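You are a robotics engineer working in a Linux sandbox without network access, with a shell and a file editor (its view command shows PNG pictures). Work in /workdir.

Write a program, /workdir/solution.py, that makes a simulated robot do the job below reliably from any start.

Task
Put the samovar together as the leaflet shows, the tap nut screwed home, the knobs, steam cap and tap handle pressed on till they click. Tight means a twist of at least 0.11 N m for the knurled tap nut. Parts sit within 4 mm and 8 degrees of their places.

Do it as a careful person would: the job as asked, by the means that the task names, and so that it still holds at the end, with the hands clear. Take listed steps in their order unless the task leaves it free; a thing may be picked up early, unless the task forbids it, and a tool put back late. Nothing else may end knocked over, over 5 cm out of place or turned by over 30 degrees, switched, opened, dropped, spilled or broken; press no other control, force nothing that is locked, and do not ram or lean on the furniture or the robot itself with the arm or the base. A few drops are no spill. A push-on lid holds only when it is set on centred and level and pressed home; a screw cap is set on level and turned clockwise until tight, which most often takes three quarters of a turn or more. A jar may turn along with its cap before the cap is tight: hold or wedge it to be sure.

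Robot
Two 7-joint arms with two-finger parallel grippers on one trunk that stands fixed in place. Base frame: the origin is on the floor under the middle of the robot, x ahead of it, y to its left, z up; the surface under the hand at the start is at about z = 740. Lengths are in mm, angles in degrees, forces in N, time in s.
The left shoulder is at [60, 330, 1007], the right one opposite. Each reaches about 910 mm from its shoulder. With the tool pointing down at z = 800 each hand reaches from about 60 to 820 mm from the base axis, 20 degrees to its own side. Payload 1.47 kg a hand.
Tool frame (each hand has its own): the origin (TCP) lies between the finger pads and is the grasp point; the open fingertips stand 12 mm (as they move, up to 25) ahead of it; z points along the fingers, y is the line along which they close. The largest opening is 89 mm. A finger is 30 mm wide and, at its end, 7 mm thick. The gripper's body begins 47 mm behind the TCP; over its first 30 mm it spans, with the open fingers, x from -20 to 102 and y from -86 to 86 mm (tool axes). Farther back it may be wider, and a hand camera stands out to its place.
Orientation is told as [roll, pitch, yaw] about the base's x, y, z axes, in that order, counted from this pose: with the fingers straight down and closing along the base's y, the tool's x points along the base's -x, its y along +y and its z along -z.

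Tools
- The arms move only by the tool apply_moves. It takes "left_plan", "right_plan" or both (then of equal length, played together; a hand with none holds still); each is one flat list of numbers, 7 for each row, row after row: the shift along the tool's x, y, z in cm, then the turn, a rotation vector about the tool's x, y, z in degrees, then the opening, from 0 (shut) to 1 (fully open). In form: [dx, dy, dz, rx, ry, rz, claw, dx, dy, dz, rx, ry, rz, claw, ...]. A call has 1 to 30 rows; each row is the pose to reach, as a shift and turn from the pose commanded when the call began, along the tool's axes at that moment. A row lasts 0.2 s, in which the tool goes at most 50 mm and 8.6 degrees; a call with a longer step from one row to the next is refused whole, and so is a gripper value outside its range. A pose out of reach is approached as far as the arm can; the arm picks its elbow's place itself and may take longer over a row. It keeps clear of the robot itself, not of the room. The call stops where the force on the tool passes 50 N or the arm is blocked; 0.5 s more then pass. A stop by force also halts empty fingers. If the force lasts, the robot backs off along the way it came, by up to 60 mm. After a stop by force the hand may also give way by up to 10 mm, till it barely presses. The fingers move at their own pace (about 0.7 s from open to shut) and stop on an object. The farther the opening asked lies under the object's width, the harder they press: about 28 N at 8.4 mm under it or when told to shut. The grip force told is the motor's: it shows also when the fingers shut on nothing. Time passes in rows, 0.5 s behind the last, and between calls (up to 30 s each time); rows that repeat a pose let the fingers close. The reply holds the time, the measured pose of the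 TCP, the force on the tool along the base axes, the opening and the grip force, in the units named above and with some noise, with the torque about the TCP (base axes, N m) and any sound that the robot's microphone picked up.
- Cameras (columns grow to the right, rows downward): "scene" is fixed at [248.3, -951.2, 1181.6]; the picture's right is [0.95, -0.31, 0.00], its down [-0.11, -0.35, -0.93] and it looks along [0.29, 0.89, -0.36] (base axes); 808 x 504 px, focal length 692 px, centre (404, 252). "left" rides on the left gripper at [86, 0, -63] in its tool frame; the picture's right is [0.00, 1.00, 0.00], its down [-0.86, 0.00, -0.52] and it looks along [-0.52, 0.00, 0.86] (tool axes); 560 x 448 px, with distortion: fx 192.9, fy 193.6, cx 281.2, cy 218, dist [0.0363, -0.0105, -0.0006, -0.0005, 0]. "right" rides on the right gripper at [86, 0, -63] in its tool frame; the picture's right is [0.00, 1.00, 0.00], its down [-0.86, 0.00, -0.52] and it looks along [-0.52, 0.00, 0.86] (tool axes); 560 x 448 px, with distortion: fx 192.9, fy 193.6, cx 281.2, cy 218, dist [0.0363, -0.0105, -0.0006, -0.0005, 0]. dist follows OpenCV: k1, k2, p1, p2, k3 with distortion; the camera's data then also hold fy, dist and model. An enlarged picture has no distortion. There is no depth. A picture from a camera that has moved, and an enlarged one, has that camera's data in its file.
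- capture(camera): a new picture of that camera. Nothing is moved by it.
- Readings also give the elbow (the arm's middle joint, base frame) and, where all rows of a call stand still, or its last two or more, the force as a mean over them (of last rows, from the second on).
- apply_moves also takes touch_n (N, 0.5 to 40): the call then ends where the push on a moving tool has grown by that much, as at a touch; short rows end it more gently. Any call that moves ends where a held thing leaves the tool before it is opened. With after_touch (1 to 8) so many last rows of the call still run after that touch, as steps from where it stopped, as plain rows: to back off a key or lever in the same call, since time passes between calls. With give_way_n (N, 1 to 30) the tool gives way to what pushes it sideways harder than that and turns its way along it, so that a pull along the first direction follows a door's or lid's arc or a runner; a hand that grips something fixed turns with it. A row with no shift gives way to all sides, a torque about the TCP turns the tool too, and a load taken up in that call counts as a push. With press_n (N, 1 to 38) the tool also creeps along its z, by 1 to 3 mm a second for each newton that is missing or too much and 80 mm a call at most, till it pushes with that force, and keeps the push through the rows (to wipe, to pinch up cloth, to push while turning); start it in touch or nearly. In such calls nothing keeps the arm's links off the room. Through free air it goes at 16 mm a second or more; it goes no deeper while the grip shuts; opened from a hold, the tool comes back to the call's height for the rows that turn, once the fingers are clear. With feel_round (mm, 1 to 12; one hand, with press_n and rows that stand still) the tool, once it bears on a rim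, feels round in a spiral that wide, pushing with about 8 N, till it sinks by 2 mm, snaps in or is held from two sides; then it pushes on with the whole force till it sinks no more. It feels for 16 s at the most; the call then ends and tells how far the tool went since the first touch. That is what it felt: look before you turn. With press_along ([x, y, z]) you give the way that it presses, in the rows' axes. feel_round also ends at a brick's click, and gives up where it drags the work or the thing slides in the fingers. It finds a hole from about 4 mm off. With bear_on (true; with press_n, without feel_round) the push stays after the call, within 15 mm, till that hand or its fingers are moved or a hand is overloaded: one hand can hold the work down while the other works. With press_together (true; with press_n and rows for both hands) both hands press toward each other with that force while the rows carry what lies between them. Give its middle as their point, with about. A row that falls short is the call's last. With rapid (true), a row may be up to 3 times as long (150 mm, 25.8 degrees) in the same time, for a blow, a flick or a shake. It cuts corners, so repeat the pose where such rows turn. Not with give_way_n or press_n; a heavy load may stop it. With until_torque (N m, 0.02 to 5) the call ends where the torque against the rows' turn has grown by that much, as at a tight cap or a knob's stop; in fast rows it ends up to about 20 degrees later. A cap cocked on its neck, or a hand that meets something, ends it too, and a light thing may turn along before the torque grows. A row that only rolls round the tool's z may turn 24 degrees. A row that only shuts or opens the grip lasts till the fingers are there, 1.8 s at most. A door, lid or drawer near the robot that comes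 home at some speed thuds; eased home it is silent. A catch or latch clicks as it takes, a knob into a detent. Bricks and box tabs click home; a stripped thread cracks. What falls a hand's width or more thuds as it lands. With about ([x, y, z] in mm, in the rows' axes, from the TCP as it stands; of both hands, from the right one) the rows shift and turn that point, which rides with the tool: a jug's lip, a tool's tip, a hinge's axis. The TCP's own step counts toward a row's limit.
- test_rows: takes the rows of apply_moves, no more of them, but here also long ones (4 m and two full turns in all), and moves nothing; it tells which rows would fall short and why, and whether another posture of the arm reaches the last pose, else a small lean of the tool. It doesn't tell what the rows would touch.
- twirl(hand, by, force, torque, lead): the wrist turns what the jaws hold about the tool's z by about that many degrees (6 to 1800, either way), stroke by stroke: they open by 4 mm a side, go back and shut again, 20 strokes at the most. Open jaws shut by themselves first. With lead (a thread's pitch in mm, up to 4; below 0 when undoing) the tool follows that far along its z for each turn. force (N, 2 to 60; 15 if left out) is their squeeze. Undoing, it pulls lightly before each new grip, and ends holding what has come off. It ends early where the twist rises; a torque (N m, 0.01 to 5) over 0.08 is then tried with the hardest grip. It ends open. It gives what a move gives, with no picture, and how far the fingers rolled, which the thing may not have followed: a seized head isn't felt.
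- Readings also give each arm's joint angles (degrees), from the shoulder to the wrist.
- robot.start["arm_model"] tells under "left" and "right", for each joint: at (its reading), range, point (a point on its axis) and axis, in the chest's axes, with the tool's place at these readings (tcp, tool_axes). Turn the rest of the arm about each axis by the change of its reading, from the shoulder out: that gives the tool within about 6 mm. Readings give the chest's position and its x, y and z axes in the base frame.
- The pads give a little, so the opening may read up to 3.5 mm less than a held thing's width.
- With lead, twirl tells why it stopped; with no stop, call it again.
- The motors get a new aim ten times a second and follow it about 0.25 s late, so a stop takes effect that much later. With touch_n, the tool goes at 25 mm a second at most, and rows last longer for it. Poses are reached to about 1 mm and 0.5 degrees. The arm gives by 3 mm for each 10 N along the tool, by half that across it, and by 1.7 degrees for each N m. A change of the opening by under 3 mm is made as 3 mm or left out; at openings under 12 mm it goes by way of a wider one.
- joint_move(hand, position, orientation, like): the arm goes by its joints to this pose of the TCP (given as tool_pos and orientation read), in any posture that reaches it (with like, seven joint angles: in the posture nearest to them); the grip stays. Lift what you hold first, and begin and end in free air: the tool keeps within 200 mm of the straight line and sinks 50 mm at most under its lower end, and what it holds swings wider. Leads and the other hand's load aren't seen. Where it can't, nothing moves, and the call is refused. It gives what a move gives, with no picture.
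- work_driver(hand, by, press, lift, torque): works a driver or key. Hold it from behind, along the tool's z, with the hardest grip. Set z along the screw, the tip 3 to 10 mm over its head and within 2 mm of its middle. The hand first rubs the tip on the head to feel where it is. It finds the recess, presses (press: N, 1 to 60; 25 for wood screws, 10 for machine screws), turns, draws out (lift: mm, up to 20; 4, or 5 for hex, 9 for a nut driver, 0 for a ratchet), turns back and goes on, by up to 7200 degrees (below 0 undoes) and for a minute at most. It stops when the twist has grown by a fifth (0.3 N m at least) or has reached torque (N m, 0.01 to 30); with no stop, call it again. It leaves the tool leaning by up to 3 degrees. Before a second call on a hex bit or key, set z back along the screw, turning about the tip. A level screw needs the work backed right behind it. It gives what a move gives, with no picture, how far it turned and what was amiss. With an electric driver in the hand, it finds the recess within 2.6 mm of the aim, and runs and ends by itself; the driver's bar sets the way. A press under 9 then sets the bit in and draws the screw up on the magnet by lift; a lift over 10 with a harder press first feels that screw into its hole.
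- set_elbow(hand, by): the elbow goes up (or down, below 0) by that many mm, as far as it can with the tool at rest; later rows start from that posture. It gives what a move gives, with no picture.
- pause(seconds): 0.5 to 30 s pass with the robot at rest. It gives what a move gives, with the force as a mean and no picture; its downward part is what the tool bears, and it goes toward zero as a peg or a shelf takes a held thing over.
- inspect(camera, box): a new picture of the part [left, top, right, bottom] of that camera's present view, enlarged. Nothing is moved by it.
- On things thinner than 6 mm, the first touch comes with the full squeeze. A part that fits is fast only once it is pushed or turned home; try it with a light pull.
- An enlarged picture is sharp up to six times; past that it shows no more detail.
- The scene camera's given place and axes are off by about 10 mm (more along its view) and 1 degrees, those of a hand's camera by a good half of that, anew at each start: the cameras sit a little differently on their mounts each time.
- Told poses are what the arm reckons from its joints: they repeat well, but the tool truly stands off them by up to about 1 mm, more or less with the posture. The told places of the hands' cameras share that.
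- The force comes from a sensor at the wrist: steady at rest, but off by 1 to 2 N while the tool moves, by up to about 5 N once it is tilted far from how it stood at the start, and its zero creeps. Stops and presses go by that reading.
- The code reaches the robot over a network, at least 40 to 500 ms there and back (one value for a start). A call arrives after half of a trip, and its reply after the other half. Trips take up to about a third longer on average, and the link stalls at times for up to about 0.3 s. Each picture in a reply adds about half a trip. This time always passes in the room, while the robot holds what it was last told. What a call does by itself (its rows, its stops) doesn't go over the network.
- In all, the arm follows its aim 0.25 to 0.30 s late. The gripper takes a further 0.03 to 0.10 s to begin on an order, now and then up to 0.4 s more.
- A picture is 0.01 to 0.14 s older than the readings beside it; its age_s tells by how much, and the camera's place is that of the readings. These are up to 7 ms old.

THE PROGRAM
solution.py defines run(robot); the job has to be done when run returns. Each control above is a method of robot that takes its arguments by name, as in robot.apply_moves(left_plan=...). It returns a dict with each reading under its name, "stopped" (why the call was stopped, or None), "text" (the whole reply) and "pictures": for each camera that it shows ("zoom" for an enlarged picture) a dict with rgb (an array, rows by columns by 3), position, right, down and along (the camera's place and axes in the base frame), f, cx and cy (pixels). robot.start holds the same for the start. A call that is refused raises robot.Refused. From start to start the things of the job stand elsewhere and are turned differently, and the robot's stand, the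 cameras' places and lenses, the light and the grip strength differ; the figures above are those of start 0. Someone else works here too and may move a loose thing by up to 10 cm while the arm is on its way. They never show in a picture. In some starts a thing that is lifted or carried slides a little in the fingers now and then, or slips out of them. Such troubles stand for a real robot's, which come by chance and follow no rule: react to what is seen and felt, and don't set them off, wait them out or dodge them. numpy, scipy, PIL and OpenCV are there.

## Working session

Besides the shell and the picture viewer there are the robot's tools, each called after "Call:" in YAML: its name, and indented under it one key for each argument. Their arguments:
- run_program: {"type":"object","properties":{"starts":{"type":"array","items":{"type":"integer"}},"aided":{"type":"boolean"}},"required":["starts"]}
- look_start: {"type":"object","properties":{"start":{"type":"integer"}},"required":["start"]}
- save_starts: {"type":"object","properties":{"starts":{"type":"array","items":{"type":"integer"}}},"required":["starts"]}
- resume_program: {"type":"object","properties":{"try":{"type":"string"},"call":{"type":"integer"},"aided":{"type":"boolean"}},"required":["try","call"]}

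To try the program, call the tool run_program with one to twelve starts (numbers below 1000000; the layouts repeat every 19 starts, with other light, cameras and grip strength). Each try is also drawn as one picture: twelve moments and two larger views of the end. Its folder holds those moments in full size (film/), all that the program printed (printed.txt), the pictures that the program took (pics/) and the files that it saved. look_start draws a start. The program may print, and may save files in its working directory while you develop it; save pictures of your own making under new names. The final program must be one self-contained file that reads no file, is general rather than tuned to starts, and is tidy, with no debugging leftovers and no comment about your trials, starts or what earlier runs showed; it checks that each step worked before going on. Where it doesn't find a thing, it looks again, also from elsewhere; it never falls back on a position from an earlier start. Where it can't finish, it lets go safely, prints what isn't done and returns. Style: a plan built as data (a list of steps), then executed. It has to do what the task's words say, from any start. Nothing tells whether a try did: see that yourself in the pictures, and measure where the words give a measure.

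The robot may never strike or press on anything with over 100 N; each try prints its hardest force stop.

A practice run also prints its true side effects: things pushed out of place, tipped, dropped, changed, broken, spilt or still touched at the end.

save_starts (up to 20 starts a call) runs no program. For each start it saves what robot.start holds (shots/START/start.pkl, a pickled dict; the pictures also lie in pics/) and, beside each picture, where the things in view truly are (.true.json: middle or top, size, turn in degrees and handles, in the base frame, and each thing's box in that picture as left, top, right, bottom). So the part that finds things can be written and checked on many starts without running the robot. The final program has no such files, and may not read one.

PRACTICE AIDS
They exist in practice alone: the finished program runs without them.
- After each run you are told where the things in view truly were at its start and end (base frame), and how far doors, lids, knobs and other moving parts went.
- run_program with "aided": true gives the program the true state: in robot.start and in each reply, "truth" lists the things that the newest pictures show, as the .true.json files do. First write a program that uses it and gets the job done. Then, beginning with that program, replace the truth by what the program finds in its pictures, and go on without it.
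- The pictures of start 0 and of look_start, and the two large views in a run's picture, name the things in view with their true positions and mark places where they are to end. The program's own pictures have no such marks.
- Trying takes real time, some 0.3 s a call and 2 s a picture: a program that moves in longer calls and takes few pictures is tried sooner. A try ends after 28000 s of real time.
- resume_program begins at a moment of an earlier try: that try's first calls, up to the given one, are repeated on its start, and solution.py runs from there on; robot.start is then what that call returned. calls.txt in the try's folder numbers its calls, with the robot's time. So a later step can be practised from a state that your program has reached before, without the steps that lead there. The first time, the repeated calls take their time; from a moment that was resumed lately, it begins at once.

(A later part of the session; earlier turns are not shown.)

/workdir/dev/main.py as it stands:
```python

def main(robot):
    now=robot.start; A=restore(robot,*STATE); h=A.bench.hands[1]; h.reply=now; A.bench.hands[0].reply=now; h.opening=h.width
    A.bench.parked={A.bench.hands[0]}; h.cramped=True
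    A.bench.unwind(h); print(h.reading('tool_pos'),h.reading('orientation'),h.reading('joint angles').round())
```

Call:
run_program:
  starts: [200,201,202,203,204,205,206,207,208,209,210,211]
  aided: false

```text
start 200: the program ran to its end; ended at 1060 s after 499 calls; force stops 0; side effects: none; picture: runs/025_start200/film.png
truly, at the start (base frame, mm): samovar body middle [572.0, 53.0, 815.0], turned -90.0 degrees; copper drip bowl middle [492.0, -230.0, 757.0], turned -90.0 degrees; tap cone middle [397.0, -287.0, 767.0], turned 3.0 degrees; wooden handle grip middle [350.0, -211.0, 753.0], turned 150.0 degrees; wooden handle grip middle [355.0, -341.0, 753.0], turned -64.0 degrees; copper fire tube middle [510.0, 249.0, 814.0], turned -19.0 degrees; charcoal basket middle [555.0, -185.0, 782.0], turned -90.0 degrees; samovar lid middle [416.0, 427.0, 759.0], turned 85.0 degrees; samovar crown middle [350.0, 280.0, 765.0], turned -74.0 degrees; china teapot middle [550.0, 388.0, 779.0], turned -94.0 degrees; tea strainer middle [555.0, -270.0, 766.0], turned -90.0 degrees; china teapot lid middle [555.0, -360.0, 759.0], turned -90.0 degrees; knurled tap nut middle [345.0, -395.0, 750.0], turned -65.0 degrees; tap handle middle [428.0, -319.0, 751.0], turned -73.0 degrees; black lid knob middle [430.0, -180.0, 755.0], turned -90.0 degrees; black lid knob middle [474.0, -326.0, 755.0], turned -148.0 degrees
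truly, at the end (base frame, mm): samovar body middle [572.0, 53.0, 815.0], turned -90.0 degrees; copper drip bowl middle [482.0, 53.0, 759.0], turned 64.0 degrees; tap cone middle [507.0, 52.0, 829.0], turned 43.0 degrees; wooden handle grip middle [625.0, 158.0, 870.0], turned 91.0 degrees; wooden handle grip middle [627.0, -51.0, 870.0], turned -90.0 degrees; copper fire tube middle [626.0, 54.0, 862.0], turned -41.0 degrees; charcoal basket middle [626.0, 53.0, 908.0], turned -63.0 degrees; samovar lid middle [625.0, 54.0, 899.0], turned -88.0 degrees; samovar crown middle [626.0, 54.0, 941.0], turned -88.0 degrees; china teapot middle [627.0, 53.0, 987.0], turned -88.0 degrees; tea strainer middle [628.0, 52.0, 1008.0], turned -60.0 degrees; china teapot lid middle [628.0, 51.0, 1039.0], turned -59.0 degrees; knurled tap nut middle [508.0, 53.0, 826.0], turned -18.0 degrees; tap handle middle [507.0, 52.0, 863.0], turned -90.0 degrees; black lid knob middle [623.0, 106.0, 908.0], turned -60.0 degrees; black lid knob middle [627.0, 2.0, 908.0], turned -115.0 degrees
The samovar is put together.

start 201: the program ran to its end; ended at 963 s after 506 calls; force stops 0; side effects: none; picture: runs/025_start201/film.png
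truly, at the start (base frame, mm): samovar body middle [610.0, -19.0, 815.0], turned 174.0 degrees; copper drip bowl middle [592.0, -280.0, 757.0], turned -90.0 degrees; tap cone middle [471.0, -454.0, 767.0], turned 119.0 degrees; wooden handle grip middle [465.0, -230.0, 754.0], turned -90.0 degrees; wooden handle grip middle [465.0, -285.0, 754.0], turned -90.0 degrees; copper fire tube middle [610.0, 196.0, 814.0], turned -59.0 degrees; charcoal basket middle [657.0, -257.0, 782.0], turned 72.0 degrees; samovar lid middle [498.0, 340.0, 759.0], turned -90.0 degrees; samovar crown middle [449.0, 183.0, 765.0], turned 3.0 degrees; china teapot middle [665.0, 340.0, 779.0], turned -32.0 degrees; tea strainer middle [655.0, -320.0, 766.0], turned -90.0 degrees; china teapot lid middle [655.0, -410.0, 759.0], turned -90.0 degrees; knurled tap nut middle [461.0, -324.0, 750.0], turned 47.0 degrees; tap handle middle [536.0, -337.0, 751.0], turned 139.0 degrees; black lid knob middle [387.0, -328.0, 751.0], turned 141.0 degrees; black lid knob middle [579.0, -356.0, 755.0], turned 12.0 degrees
truly, at the end (base frame, mm): samovar body middle [610.0, -19.0, 815.0], turned 174.0 degrees; copper drip bowl middle [619.0, 72.0, 759.0], turned -37.0 degrees; tap cone middle [616.0, 45.0, 829.0], turned 174.0 degrees; wooden handle grip middle [708.0, -81.0, 870.0], turned -6.0 degrees; wooden handle grip middle [501.0, -60.0, 870.0], turned -5.0 degrees; copper fire tube middle [604.0, -72.0, 862.0], turned -79.0 degrees; charcoal basket middle [605.0, -72.0, 908.0], turned 87.0 degrees; samovar lid middle [605.0, -73.0, 899.0], turned 174.0 degrees; samovar crown middle [605.0, -72.0, 941.0], turned -23.0 degrees; china teapot middle [605.0, -72.0, 987.0], turned 173.0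 degrees; tea strainer middle [607.0, -73.0, 1008.0], turned -66.0 degrees; china teapot lid middle [608.0, -73.0, 1039.0], turned -51.0 degrees; knurled tap nut middle [616.0, 46.0, 826.0], turned 76.0 degrees; tap handle middle [616.0, 45.0, 863.0], turned 175.0 degrees; black lid knob middle [553.0, -67.0, 908.0], turned 153.0 degrees; black lid knob middle [656.0, -79.0, 908.0], turned 32.0 degrees
The samovar is put together.

start 202: the program ran to its end; ended at 860 s after 458 calls; force stops 0; side effects: none; picture: runs/025_start202/film.png
truly, at the start (base frame, mm): samovar body middle [529.0, -14.0, 815.0], turned -82.0 degrees; copper drip bowl middle [542.0, -280.0, 757.0], turned -90.0 degrees; tap cone middle [449.0, -357.0, 767.0], turned 52.0 degrees; wooden handle grip middle [389.0, -226.0, 753.0], turned -3.0 degrees; wooden handle grip middle [449.0, -275.0, 754.0], turned 100.0 degrees; copper fire tube middle [562.0, 202.0, 814.0], turned 113.0 degrees; charcoal basket middle [605.0, -235.0, 782.0], turned -90.0 degrees; samovar lid middle [467.0, 336.0, 759.0], turned -88.0 degrees; samovar crown middle [473.0, 201.0, 765.0], turned -88.0 degrees; china teapot middle [627.0, 362.0, 779.0], turned 4.0 degrees; tea strainer middle [605.0, -320.0, 766.0], turned -90.0 degrees; china teapot lid middle [611.0, -428.0, 759.0], turned -2.0 degrees; knurled tap nut middle [392.0, -431.0, 750.0], turned 103.0 degrees; tap handle middle [449.0, -400.0, 751.0], turned -2.0 degrees; black lid knob middle [336.0, -314.0, 751.0], turned -167.0 degrees; black lid knob middle [538.0, -409.0, 755.0], turned -60.0 degrees
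truly, at the end (base frame, mm): samovar body middle [529.0, -14.0, 815.0], turned -82.0 degrees; copper drip bowl middle [440.0, -26.0, 759.0], turned 77.0 degrees; tap cone middle [465.0, -24.0, 829.0], turned 82.0 degrees; wooden handle grip middle [568.0, 96.0, 870.0], turned 98.0 degrees; wooden handle grip middle [597.0, -110.0, 870.0], turned 98.0 degrees; copper fire tube middle [582.0, -6.0, 862.0], turned 94.0 degrees; charcoal basket middle [582.0, -7.0, 908.0], turned -61.0 degrees; samovar lid middle [583.0, -8.0, 899.0], turned -82.0 degrees; samovar crown middle [583.0, -7.0, 941.0], turned -107.0 degrees; china teapot middle [583.0, -7.0, 987.0], turned -82.0 degrees; tea strainer middle [584.0, -7.0, 1008.0], turned -64.0 degrees; china teapot lid middle [585.0, -7.0, 1039.0], turned 40.0 degrees; knurled tap nut middle [465.0, -23.0, 826.0], turned 174.0 degrees; tap handle middle [465.0, -24.0, 863.0], turned 98.0 degrees; black lid knob middle [576.0, 44.0, 908.0], turned -91.0 degrees; black lid knob middle [589.0, -59.0, 908.0], turned -14.0 degrees
The samovar is put together.

start 203: the program ran to its end; ended at 933 s after 484 calls; force stops 0; side effects: none; picture: runs/025_start203/film.png
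truly, at the start (base frame, mm): samovar body middle [462.0, 75.0, 815.0], turned 82.0 degrees; copper drip bowl middle [488.0, -175.0, 757.0], turned -90.0 degrees; tap cone middle [482.0, -283.0, 767.0], turned 9.0 degrees; wooden handle grip middle [321.0, -273.0, 753.0], turned -6.0 degrees; wooden handle grip middle [393.0, -282.0, 753.0], turned 5.0 degrees; copper fire tube middle [565.0, 308.0, 814.0], turned -175.0 degrees; charcoal basket middle [569.0, -141.0, 782.0], turned 146.0 degrees; samovar lid middle [399.0, 417.0, 759.0], turned -87.0 degrees; samovar crown middle [365.0, 282.0, 765.0], turned 168.0 degrees; china teapot middle [576.0, 396.0, 779.0], turned 3.0 degrees; tea strainer middle [551.0, -215.0, 766.0], turned -90.0 degrees; china teapot lid middle [552.0, -305.0, 759.0], turned -90.0 degrees; knurled tap nut middle [348.0, -342.0, 750.0], turned -123.0 degrees; tap handle middle [343.0, -200.0, 751.0], turned 40.0 degrees; black lid knob middle [320.0, -123.0, 755.0], turned 72.0 degrees; black lid knob middle [466.0, -319.0, 755.0], turned 15.0 degrees
truly, at the end (base frame, mm): samovar body middle [463.0, 74.0, 815.0], turned 82.0 degrees; copper drip bowl middle [551.0, 61.0, 759.0], turned -67.0 degrees; tap cone middle [527.0, 65.0, 829.0], turned 39.0 degrees; wooden handle grip middle [425.0, 185.0, 870.0], turned 82.0 degrees; wooden handle grip middle [395.0, -21.0, 870.0], turned 82.0 degrees; copper fire tube middle [410.0, 82.0, 862.0], turned 151.0 degrees; charcoal basket middle [411.0, 82.0, 908.0], turned 174.0 degrees; samovar lid middle [411.0, 81.0, 899.0], turned 80.0 degrees; samovar crown middle [411.0, 82.0, 941.0], turned 160.0 degrees; china teapot middle [411.0, 83.0, 987.0], turned 82.0 degrees; tea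 strainer middle [412.0, 83.0, 1008.0], turned -50.0 degrees; china teapot lid middle [413.0, 83.0, 1039.0], turned -39.0 degrees; knurled tap nut middle [527.0, 65.0, 826.0], turned -57.0 degrees; tap handle middle [527.0, 65.0, 863.0], turned 82.0 degrees; black lid knob middle [402.0, 30.0, 908.0], turned 104.0 degrees; black lid knob middle [420.0, 132.0, 908.0], turned 30.0 degrees
The samovar is put together.

start 204: the program ran to its end; ended at 1462 s after 658 calls; force stops 0; side effects: none; picture: runs/025_start204/film.png
truly, at the start (base frame, mm): samovar body middle [665.0, 65.0, 815.0], turned -91.0 degrees; copper drip bowl middle [642.0, -230.0, 757.0], turned -90.0 degrees; tap cone middle [574.0, -235.0, 767.0], turned 107.0 degrees; wooden handle grip middle [439.0, -358.0, 749.0], turned 10.0 degrees; wooden handle grip middle [515.0, -235.0, 754.0], turned -90.0 degrees; copper fire tube middle [694.0, 258.0, 814.0], turned -95.0 degrees; charcoal basket middle [738.0, -183.0, 782.0], turned 163.0 degrees; samovar lid middle [555.0, 428.0, 759.0], turned 174.0 degrees; samovar crown middle [584.0, 263.0, 765.0], turned -84.0 degrees; china teapot middle [692.0, 431.0, 779.0], turned 82.0 degrees; tea strainer middle [705.0, -270.0, 766.0], turned -90.0 degrees; china teapot lid middle [691.0, -389.0, 759.0], turned 22.0 degrees; knurled tap nut middle [570.0, -280.0, 750.0], turned 170.0 degrees; tap handle middle [651.0, -322.0, 751.0], turned -101.0 degrees; black lid knob middle [484.0, -322.0, 755.0], turned 94.0 degrees; black lid knob middle [616.0, -331.0, 755.0], turned -165.0 degrees
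truly, at the end (base frame, mm): samovar body middle [665.0, 65.0, 815.0], turned -91.0 degrees; copper drip bowl middle [576.0, 68.0, 759.0], turned -59.0 degrees; tap cone middle [600.0, 67.0, 829.0], turned 134.0 degrees; wooden handle grip middle [716.0, -40.0, 870.0], turned 88.0 degrees; wooden handle grip middle [723.0, 168.0, 870.0], turned -91.0 degrees; copper fire tube middle [718.0, 64.0, 862.0], turned -112.0 degrees; samovar lid middle [719.0, 64.0, 899.0], turned -91.0 degrees; samovar crown middle [719.0, 64.0, 941.0], turned -99.0 degrees; china teapot middle [719.0, 62.0, 987.0], turned -92.0 degrees; tea strainer middle [718.0, 62.0, 1008.0], turned -77.0 degrees; china teapot lid middle [719.0, 62.0, 1039.0], turned 53.0 degrees; knurled tap nut middle [601.0, 67.0, 826.0], turned -158.0 degrees; tap handle middle [600.0, 67.0, 863.0], turned -92.0 degrees; black lid knob middle [718.0, 12.0, 908.0], turned -22.0 degrees; black lid knob middle [719.0, 116.0, 908.0], turned -159.0 degrees; copper steam cap middle [669.0, 64.0, 904.0], turned 175.0 degrees
Trouble: the grip is no longer where it was
The samovar is put together.

start 205: the program ran to its end; ended at 1086 s after 575 calls; force stops 1, the hardest at 50 N; side effects: none; picture: runs/025_start205/film.png
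truly, at the start (base frame, mm): samovar body middle [410.0, -2.0, 815.0], turned -89.0 degrees; copper drip bowl middle [442.0, -230.0, 757.0], turned -90.0 degrees; tap cone middle [432.0, -399.0, 767.0], turned 97.0 degrees; wooden handle grip middle [241.0, -193.0, 749.0], turned -30.0 degrees; wooden handle grip middle [315.0, -235.0, 754.0], turned -90.0 degrees; copper fire tube middle [537.0, 252.0, 814.0], turned 64.0 degrees; charcoal basket middle [505.0, -185.0, 782.0], turned -90.0 degrees; samovar lid middle [359.0, 426.0, 759.0], turned 55.0 degrees; samovar crown middle [329.0, 252.0, 765.0], turned 68.0 degrees; china teapot middle [507.0, 388.0, 779.0], turned -93.0 degrees; tea strainer middle [505.0, -270.0, 766.0], turned -90.0 degrees; china teapot lid middle [505.0, -360.0, 759.0], turned -90.0 degrees; knurled tap nut middle [310.0, -349.0, 750.0], turned -5.0 degrees; tap handle middle [445.0, -325.0, 751.0], turned 156.0 degrees; black lid knob middle [374.0, -198.0, 755.0], turned -64.0 degrees; black lid knob middle [306.0, -275.0, 755.0], turned 162.0 degrees
truly, at the end (base frame, mm): samovar body middle [409.0, -1.0, 815.0], turned -90.0 degrees; copper drip bowl middle [320.0, -1.0, 759.0], turned 74.0 degrees; tap cone middle [344.0, -1.0, 829.0], turned 157.0 degrees; wooden handle grip middle [462.0, 103.0, 870.0], turned 91.0 degrees; wooden handle grip middle [464.0, -105.0, 870.0], turned -90.0 degrees; copper fire tube middle [462.0, -1.0, 862.0], turned 28.0 degrees; charcoal basket middle [461.0, -1.0, 908.0], turned -83.0 degrees; samovar lid middle [461.0, 0.0, 899.0], turned -90.0 degrees; samovar crown middle [462.0, 0.0, 941.0], turned 37.0 degrees; china teapot middle [461.0, 0.0, 987.0], turned -90.0 degrees;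 tea strainer middle [461.0, 2.0, 1008.0], turned -58.0 degrees; china teapot lid middle [461.0, 2.0, 1039.0], turned -46.0 degrees; knurled tap nut middle [345.0, -1.0, 826.0], turned 10.0 degrees; tap handle middle [344.0, -1.0, 863.0], turned -91.0 degrees; black lid knob middle [462.0, 52.0, 908.0], turned -37.0 degrees; black lid knob middle [461.0, -52.0, 908.0], turned 162.0 degrees
Trouble: the tap handle slipped out of the fingers
The samovar is put together.

start 206: the program ran to its end; ended at 1176 s after 623 calls; force stops 0; side effects: none; picture: runs/025_start206/film.png
truly, at the start (base frame, mm): samovar body middle [457.0, 80.0, 815.0], turned 96.0 degrees; copper drip bowl middle [473.0, -172.0, 757.0], turned 132.0 degrees; tap cone middle [407.0, -208.0, 767.0], turned 80.0 degrees; wooden handle grip middle [342.0, -104.0, 753.0], turned 115.0 degrees; wooden handle grip middle [337.0, -222.0, 753.0], turned -102.0 degrees; copper fire tube middle [491.0, 300.0, 814.0], turned -20.0 degrees; charcoal basket middle [585.0, -116.0, 782.0], turned -61.0 degrees; samovar lid middle [400.0, 443.0, 759.0], turned -89.0 degrees; samovar crown middle [403.0, 308.0, 765.0], turned -89.0 degrees; china teapot middle [547.0, 437.0, 779.0], turned -89.0 degrees; tea strainer middle [555.0, -220.0, 766.0], turned -90.0 degrees; china teapot lid middle [561.0, -298.0, 759.0], turned 96.0 degrees; knurled tap nut middle [492.0, -253.0, 750.0], turned -144.0 degrees; tap handle middle [445.0, -335.0, 751.0], turned -106.0 degrees; black lid knob middle [289.0, -308.0, 751.0], turned -148.0 degrees; black lid knob middle [350.0, -306.0, 755.0], turned -30.0 degrees
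truly, at the end (base frame, mm): samovar body middle [458.0, 81.0, 815.0], turned 96.0 degrees; copper drip bowl middle [548.0, 90.0, 759.0], turned 152.0 degrees; tap cone middle [521.0, 88.0, 829.0], turned 108.0 degrees; wooden handle grip middle [418.0, -29.0, 870.0], turned 96.0 degrees; wooden handle grip middle [396.0, 178.0, 870.0], turned -84.0 degrees; copper fire tube middle [405.0, 76.0, 862.0], turned -55.0 degrees; charcoal basket middle [405.0, 76.0, 908.0], turned -41.0 degrees; samovar lid middle [405.0, 76.0, 899.0], turned 96.0 degrees; samovar crown middle [406.0, 76.0, 941.0], turned -123.0 degrees; china teapot middle [406.0, 77.0, 987.0], turned 95.0 degrees; tea strainer middle [407.0, 77.0, 1008.0], turned -52.0 degrees; china teapot lid middle [408.0, 78.0, 1039.0], turned 146.0 degrees; knurled tap nut middle [522.0, 88.0, 826.0], turned -123.0 degrees; tap handle middle [521.0, 88.0, 863.0], turned -83.0 degrees; black lid knob middle [400.0, 128.0, 908.0], turned -66.0 degrees; black lid knob middle [411.0, 25.0, 908.0], turned 54.0 degrees
Trouble: the drip bowl is no longer where it was
Trouble: the tap handle does not go into its place
The samovar is put together.

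start 207: the program ran to its end; ended at 990 s after 533 calls; force stops 0; side effects: none; picture: runs/025_start207/film.png
truly, at the start (base frame, mm): samovar body middle [513.0, 29.0, 815.0], turned -3.0 degrees; copper drip bowl middle [492.0, -230.0, 757.0], turned -90.0 degrees; tap cone middle [345.0, -319.0, 767.0], turned 12.0 degrees; wooden handle grip middle [365.0, -180.0, 754.0], turned -90.0 degrees; wooden handle grip middle [408.0, -235.0, 753.0], turned 105.0 degrees; copper fire tube middle [509.0, 277.0, 814.0], turned -86.0 degrees; charcoal basket middle [568.0, -205.0, 782.0], turned 114.0 degrees; samovar lid middle [396.0, 409.0, 759.0], turned -84.0 degrees; samovar crown middle [362.0, 259.0, 765.0], turned -163.0 degrees; china teapot middle [544.0, 395.0, 779.0], turned -85.0 degrees; tea strainer middle [555.0, -270.0, 766.0], turned -90.0 degrees; china teapot lid middle [555.0, -360.0, 759.0], turned -90.0 degrees; knurled tap nut middle [387.0, -369.0, 750.0], turned 85.0 degrees; tap handle middle [457.0, -381.0, 751.0], turned 43.0 degrees; black lid knob middle [327.0, -357.0, 755.0], turned -146.0 degrees; black lid knob middle [465.0, -314.0, 755.0], turned -83.0 degrees
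truly, at the end (base frame, mm): samovar body middle [513.0, 28.0, 815.0], turned -3.0 degrees; copper drip bowl middle [508.0, -60.0, 759.0], turned -137.0 degrees; tap cone middle [509.0, -36.0, 829.0], turned 42.0 degrees; wooden handle grip middle [413.0, 90.0, 870.0], turned -4.0 degrees; wooden handle grip middle [620.0, 76.0, 870.0], turned 177.0 degrees; copper fire tube middle [516.0, 82.0, 862.0], turned -108.0 degrees; charcoal basket middle [517.0, 82.0, 908.0], turned 137.0 degrees; samovar lid middle [515.0, 81.0, 899.0], turned -3.0 degrees; samovar crown middle [516.0, 81.0, 941.0], turned 179.0 degrees; china teapot middle [515.0, 81.0, 987.0], turned -3.0 degrees; tea strainer middle [515.0, 81.0, 1008.0], turned -54.0 degrees; china teapot lid middle [515.0, 82.0, 1039.0], turned -52.0 degrees; knurled tap nut middle [510.0, -36.0, 826.0], turned 111.0 degrees; tap handle middle [509.0, -36.0, 863.0], turned -3.0 degrees; black lid knob middle [567.0, 78.0, 908.0], turned 7.0 degrees; black lid knob middle [463.0, 84.0, 908.0], turned -40.0 degrees
Trouble: the fingers have a poor hold on the basket
Trouble: the basket slipped out of the fingers
Trouble: the fingers missed the crown, or took more than that
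The samovar is put together.

start 208: the program ran to its end; ended at 958 s after 479 calls; force stops 0; side effects: none; picture: runs/025_start208/film.png
truly, at the start (base frame, mm): samovar body middle [416.0, -30.0, 815.0], turned -88.0 degrees; copper drip bowl middle [411.0, -291.0, 757.0], turned -2.0 degrees; tap cone middle [404.0, -449.0, 767.0], turned -136.0 degrees; wooden handle grip middle [315.0, -230.0, 754.0], turned -90.0 degrees; wooden handle grip middle [315.0, -285.0, 754.0], turned -90.0 degrees; copper fire tube middle [530.0, 189.0, 814.0], turned -94.0 degrees; charcoal basket middle [505.0, -235.0, 782.0], turned -90.0 degrees; samovar lid middle [353.0, 334.0, 759.0], turned -91.0 degrees; samovar crown middle [338.0, 183.0, 765.0], turned 45.0 degrees; china teapot middle [522.0, 345.0, 779.0], turned 145.0 degrees; tea strainer middle [505.0, -320.0, 766.0], turned -90.0 degrees; china teapot lid middle [505.0, -410.0, 759.0], turned -90.0 degrees; knurled tap nut middle [367.0, -355.0, 750.0], turned -112.0 degrees; tap handle middle [447.0, -381.0, 751.0], turned -113.0 degrees; black lid knob middle [245.0, -263.0, 751.0], turned -11.0 degrees; black lid knob middle [316.0, -406.0, 755.0], turned -143.0 degrees
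truly, at the end (base frame, mm): samovar body middle [416.0, -30.0, 815.0], turned -89.0 degrees; copper drip bowl middle [327.0, -32.0, 759.0], turned 43.0 degrees; tap cone middle [351.0, -32.0, 829.0], turned -74.0 degrees; wooden handle grip middle [465.0, 76.0, 870.0], turned -88.0 degrees; wooden handle grip middle [474.0, -132.0, 870.0], turned -88.0 degrees; copper fire tube middle [469.0, -29.0, 862.0], turned -124.0 degrees; charcoal basket middle [469.0, -29.0, 908.0], turned -63.0 degrees; samovar lid middle [468.0, -29.0, 899.0], turned -90.0 degrees; samovar crown middle [469.0, -28.0, 941.0], turned 15.0 degrees; china teapot middle [469.0, -29.0, 987.0], turned -86.0 degrees; tea strainer middle [467.0, -29.0, 1008.0], turned -57.0 degrees; china teapot lid middle [466.0, -29.0, 1039.0], turned -41.0 degrees; knurled tap nut middle [351.0, -31.0, 826.0], turned -62.0 degrees; tap handle middle [351.0, -32.0, 863.0], turned 91.0 degrees; black lid knob middle [468.0, 23.0, 908.0], turned 23.0 degrees; black lid knob middle [468.0, -81.0, 908.0], turned -150.0 degrees
The samovar is put together.

start 209: the program ran to its end; ended at 1251 s after 554 calls; force stops 0; side effects: none; picture: runs/025_start209/film.png
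truly, at the start (base frame, mm): samovar body middle [562.0, 38.0, 815.0], turned 178.0 degrees; copper drip bowl middle [542.0, -230.0, 757.0], turned -90.0 degrees; tap cone middle [509.0, -292.0, 767.0], turned 15.0 degrees; wooden handle grip middle [401.0, -180.0, 755.0], turned -120.0 degrees; wooden handle grip middle [415.0, -235.0, 754.0], turned -90.0 degrees; copper fire tube middle [557.0, 254.0, 814.0], turned -29.0 degrees; charcoal basket middle [635.0, -355.0, 782.0], turned 36.0 degrees; samovar lid middle [447.0, 395.0, 759.0], turned -91.0 degrees; samovar crown middle [406.0, 245.0, 765.0], turned -117.0 degrees; china teapot middle [623.0, 400.0, 779.0], turned 7.0 degrees; tea strainer middle [629.0, -274.0, 766.0], turned -177.0 degrees; china teapot lid middle [395.0, -329.0, 759.0], turned 94.0 degrees; knurled tap nut middle [477.0, -230.0, 750.0], turned -115.0 degrees; tap handle middle [483.0, -336.0, 751.0], turned 119.0 degrees; black lid knob middle [336.0, -327.0, 751.0], turned 75.0 degrees; black lid knob middle [427.0, -397.0, 755.0], turned 29.0 degrees
truly, at the end (base frame, mm): samovar body middle [486.0, 36.0, 815.0], turned 169.0 degrees; copper drip bowl middle [502.0, 124.0, 759.0], turned -56.0 degrees; tap cone middle [498.0, 98.0, 829.0], turned 20.0 degrees; wooden handle grip middle [578.0, -38.0, 870.0], turned 169.0 degrees; wooden handle grip middle [375.0, 3.0, 870.0], turned -11.0 degrees; copper fire tube middle [476.0, -17.0, 862.0], turned -54.0 degrees; charcoal basket middle [476.0, -18.0, 908.0], turned 75.0 degrees; samovar lid middle [476.0, -18.0, 899.0], turned 166.0 degrees; samovar crown middle [475.0, -17.0, 941.0], turned -142.0 degrees; china teapot middle [475.0, -17.0, 987.0], turned 166.0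 degrees; tea strainer middle [476.0, -18.0, 1008.0], turned -146.0 degrees; china teapot lid middle [476.0, -19.0, 1039.0], turned 124.0 degrees; knurled tap nut middle [498.0, 99.0, 826.0], turned -91.0 degrees; tap handle middle [498.0, 98.0, 863.0], turned 169.0 degrees; black lid knob middle [526.0, -30.0, 908.0], turned 78.0 degrees; black lid knob middle [425.0, -6.0, 908.0], turned 89.0 degrees
Trouble: the place of the drip bowl is not to be seen
Trouble: the right hand fell short of its aim
The samovar is put together.

start 210: the program ran to its end; ended at 1552 s after 769 calls; force stops 0; side effects: none; picture: runs/025_start210/film.png
truly, at the start (base frame, mm): samovar body middle [380.0, -29.0, 815.0], turned -98.0 degrees; copper drip bowl middle [442.0, -280.0, 757.0], turned -90.0 degrees; tap cone middle [346.0, -335.0, 767.0], turned -47.0 degrees; wooden handle grip middle [245.0, -462.0, 749.0], turned 171.0 degrees; wooden handle grip middle [425.0, -350.0, 753.0], turned 85.0 degrees; copper fire tube middle [529.0, 204.0, 814.0], turned -87.0 degrees; charcoal basket middle [487.0, -213.0, 782.0], turned 88.0 degrees; samovar lid middle [365.0, 336.0, 759.0], turned -87.0 degrees; samovar crown middle [401.0, 203.0, 765.0], turned 137.0 degrees; china teapot middle [512.0, 333.0, 779.0], turned -87.0 degrees; tea strainer middle [505.0, -320.0, 766.0], turned -90.0 degrees; china teapot lid middle [516.0, -392.0, 759.0], turned 79.0 degrees; knurled tap nut middle [338.0, -407.0, 750.0], turned -149.0 degrees; tap handle middle [410.0, -423.0, 751.0], turned -11.0 degrees; black lid knob middle [250.0, -278.0, 751.0], turned -16.0 degrees; black lid knob middle [306.0, -329.0, 755.0], turned -53.0 degrees
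truly, at the end (base frame, mm): samovar body middle [380.0, -30.0, 815.0], turned -98.0 degrees; copper drip bowl middle [292.0, -18.0, 759.0], turned -40.0 degrees; tap cone middle [316.0, -22.0, 829.0], turned 2.0 degrees; wooden handle grip middle [421.0, -141.0, 870.0], turned -97.0 degrees; wooden handle grip middle [449.0, 65.0, 870.0], turned 82.0 degrees; copper fire tube middle [434.0, -37.0, 862.0], turned -79.0 degrees; charcoal basket middle [435.0, -37.0, 908.0], turned 105.0 degrees; samovar lid middle [433.0, -37.0, 899.0], turned -98.0 degrees; samovar crown middle [434.0, -37.0, 941.0], turned 105.0 degrees; china teapot middle [434.0, -37.0, 987.0], turned -97.0 degrees; tea strainer middle [435.0, -36.0, 1008.0], turned -48.0 degrees; china teapot lid middle [435.0, -36.0, 1039.0], turned 125.0 degrees; knurled tap nut middle [317.0, -22.0, 826.0], turned -105.0 degrees; tap handle middle [316.0, -22.0, 863.0], turned 81.0 degrees; black lid knob middle [440.0, 15.0, 908.0], turned 15.0 degrees; black lid knob middle [426.0, -88.0, 908.0], turned -76.0 degrees
Trouble: the tap handle does not go into its place
Trouble: the left hand was stopped in row 1 (left hand): the force on the tool changed by as much as was asked; the commanded pose now lies on the row's line, as far along as the tool got
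Trouble: the fingers have a poor hold on the lid
Trouble: the lid slipped out of the fingers
Trouble: the left hand was stopped in row 4 (left hand): the held thing left the tool; the commanded pose is now the measured one
Trouble: the crown slipped out of the fingers
The samovar is put together.

start 211: the program ran to its end; ended at 838 s after 437 calls; force stops 0; side effects: none; picture: runs/025_start211/film.png
truly, at the start (base frame, mm): samovar body middle [437.0, 95.0, 815.0], turned -98.0 degrees; copper drip bowl middle [492.0, -180.0, 757.0], turned -90.0 degrees; tap cone middle [384.0, -251.0, 767.0], turned -170.0 degrees; wooden handle grip middle [264.0, -162.0, 749.0], turned 24.0 degrees; wooden handle grip middle [365.0, -185.0, 754.0], turned -90.0 degrees; copper fire tube middle [569.0, 302.0, 814.0], turned -89.0 degrees; charcoal basket middle [516.0, -116.0, 782.0], turned -157.0 degrees; samovar lid middle [410.0, 440.0, 759.0], turned -89.0 degrees; samovar crown middle [448.0, 300.0, 765.0], turned 7.0 degrees; china teapot middle [557.0, 431.0, 779.0], turned -89.0 degrees; tea strainer middle [555.0, -220.0, 766.0], turned -90.0 degrees; china teapot lid middle [527.0, -310.0, 759.0], turned 150.0 degrees; knurled tap nut middle [353.0, -326.0, 750.0], turned 34.0 degrees; tap handle middle [420.0, -355.0, 752.0], turned 24.0 degrees; black lid knob middle [417.0, -136.0, 755.0], turned 156.0 degrees; black lid knob middle [417.0, -241.0, 755.0], turned -19.0 degrees
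truly, at the end (base frame, mm): samovar body middle [438.0, 96.0, 815.0], turned -99.0 degrees; copper drip bowl middle [350.0, 111.0, 759.0], turned 170.0 degrees; tap cone middle [374.0, 107.0, 829.0], turned -131.0 degrees; wooden handle grip middle [475.0, -15.0, 870.0], turned 81.0 degrees; wooden handle grip middle [510.0, 191.0, 870.0], turned -99.0 degrees; copper fire tube middle [491.0, 88.0, 862.0], turned -109.0 degrees; charcoal basket middle [490.0, 88.0, 908.0], turned -145.0 degrees; samovar lid middle [491.0, 87.0, 899.0], turned -99.0 degrees; samovar crown middle [491.0, 87.0, 941.0], turned -17.0 degrees; china teapot middle [491.0, 86.0, 987.0], turned -99.0 degrees; tea strainer middle [491.0, 87.0, 1008.0], turned -54.0 degrees; china teapot lid middle [491.0, 87.0, 1039.0], turned -175.0 degrees; knurled tap nut middle [374.0, 106.0, 826.0], turned 106.0 degrees; tap handle middle [374.0, 107.0, 863.0], turned 80.0 degrees; black lid knob middle [498.0, 138.0, 908.0], turned -145.0 degrees; black lid knob middle [483.0, 35.0, 908.0], turned 13.0 degrees
The samovar is put together.
```

```bash
cd /workdir; ls; ls runs | tail -15; wc -l src/*; cat dev/h.sh; cat build.py
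```

```text
build.py
dev
lg
m.py
pics
runs
shots
solution.py
src
src_v1
src_v2
src_v3
src_v4
src_v5
src_v6
start0
t.py
v
024_start140
024_start142
024_start145
025_start200
025_start201
025_start202
025_start203
025_start204
025_start205
025_start206
025_start207
025_start208
025_start209
025_start210
025_start211
   275 src/a_geometry.py
    73 src/b_parts.py
   267 src/c_vision.py
   210 src/d_search.py
   203 src/e_hand.py
    81 src/f_plan.py
   365 src/g_bench.py
   229 src/h_grasp.py
   429 src/i_job.py
  2132 total
h(){ grep -E "${4:-plan|!!|see |search|==|set |slid|heard}" runs/$1/log.txt | sed -E 's/ [0-9]+s r[0-9]+//; s/array//; s/moved \[[^]]*\]//; s/ +/ /g; s/see //' | cut -c1-150 | grep -A$3 -m1 "$2"; }
# build.py [clean] | [main.py [run_dir call]]
import sys,glob,pickle,base64,re
s=''.join(open(f).read() for f in sorted(glob.glob('/workdir/src/*.py'))); a=sys.argv[1:]
if a!=['clean']:
    s+=open('/workdir/dev/debug.py').read()
    if len(a)>1:
        st=pickle.load(open(f'/workdir/runs/{a[1]}/rec.pkl','rb'))[0]
        for p in st['pictures'].values(): p['rgb']=p['rgb'].shape
        s+='STATE=%r,%r\n'%(base64.b64encode(open(f'/workdir/runs/{a[1]}/state{a[2]}.pkl','rb').read()),base64.b64encode(pickle.dumps(st)))
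    if a: s+=open(a[0]).read()
compile(s,'solution.py','exec'); open('/workdir/solution.py','w').write(s)
```

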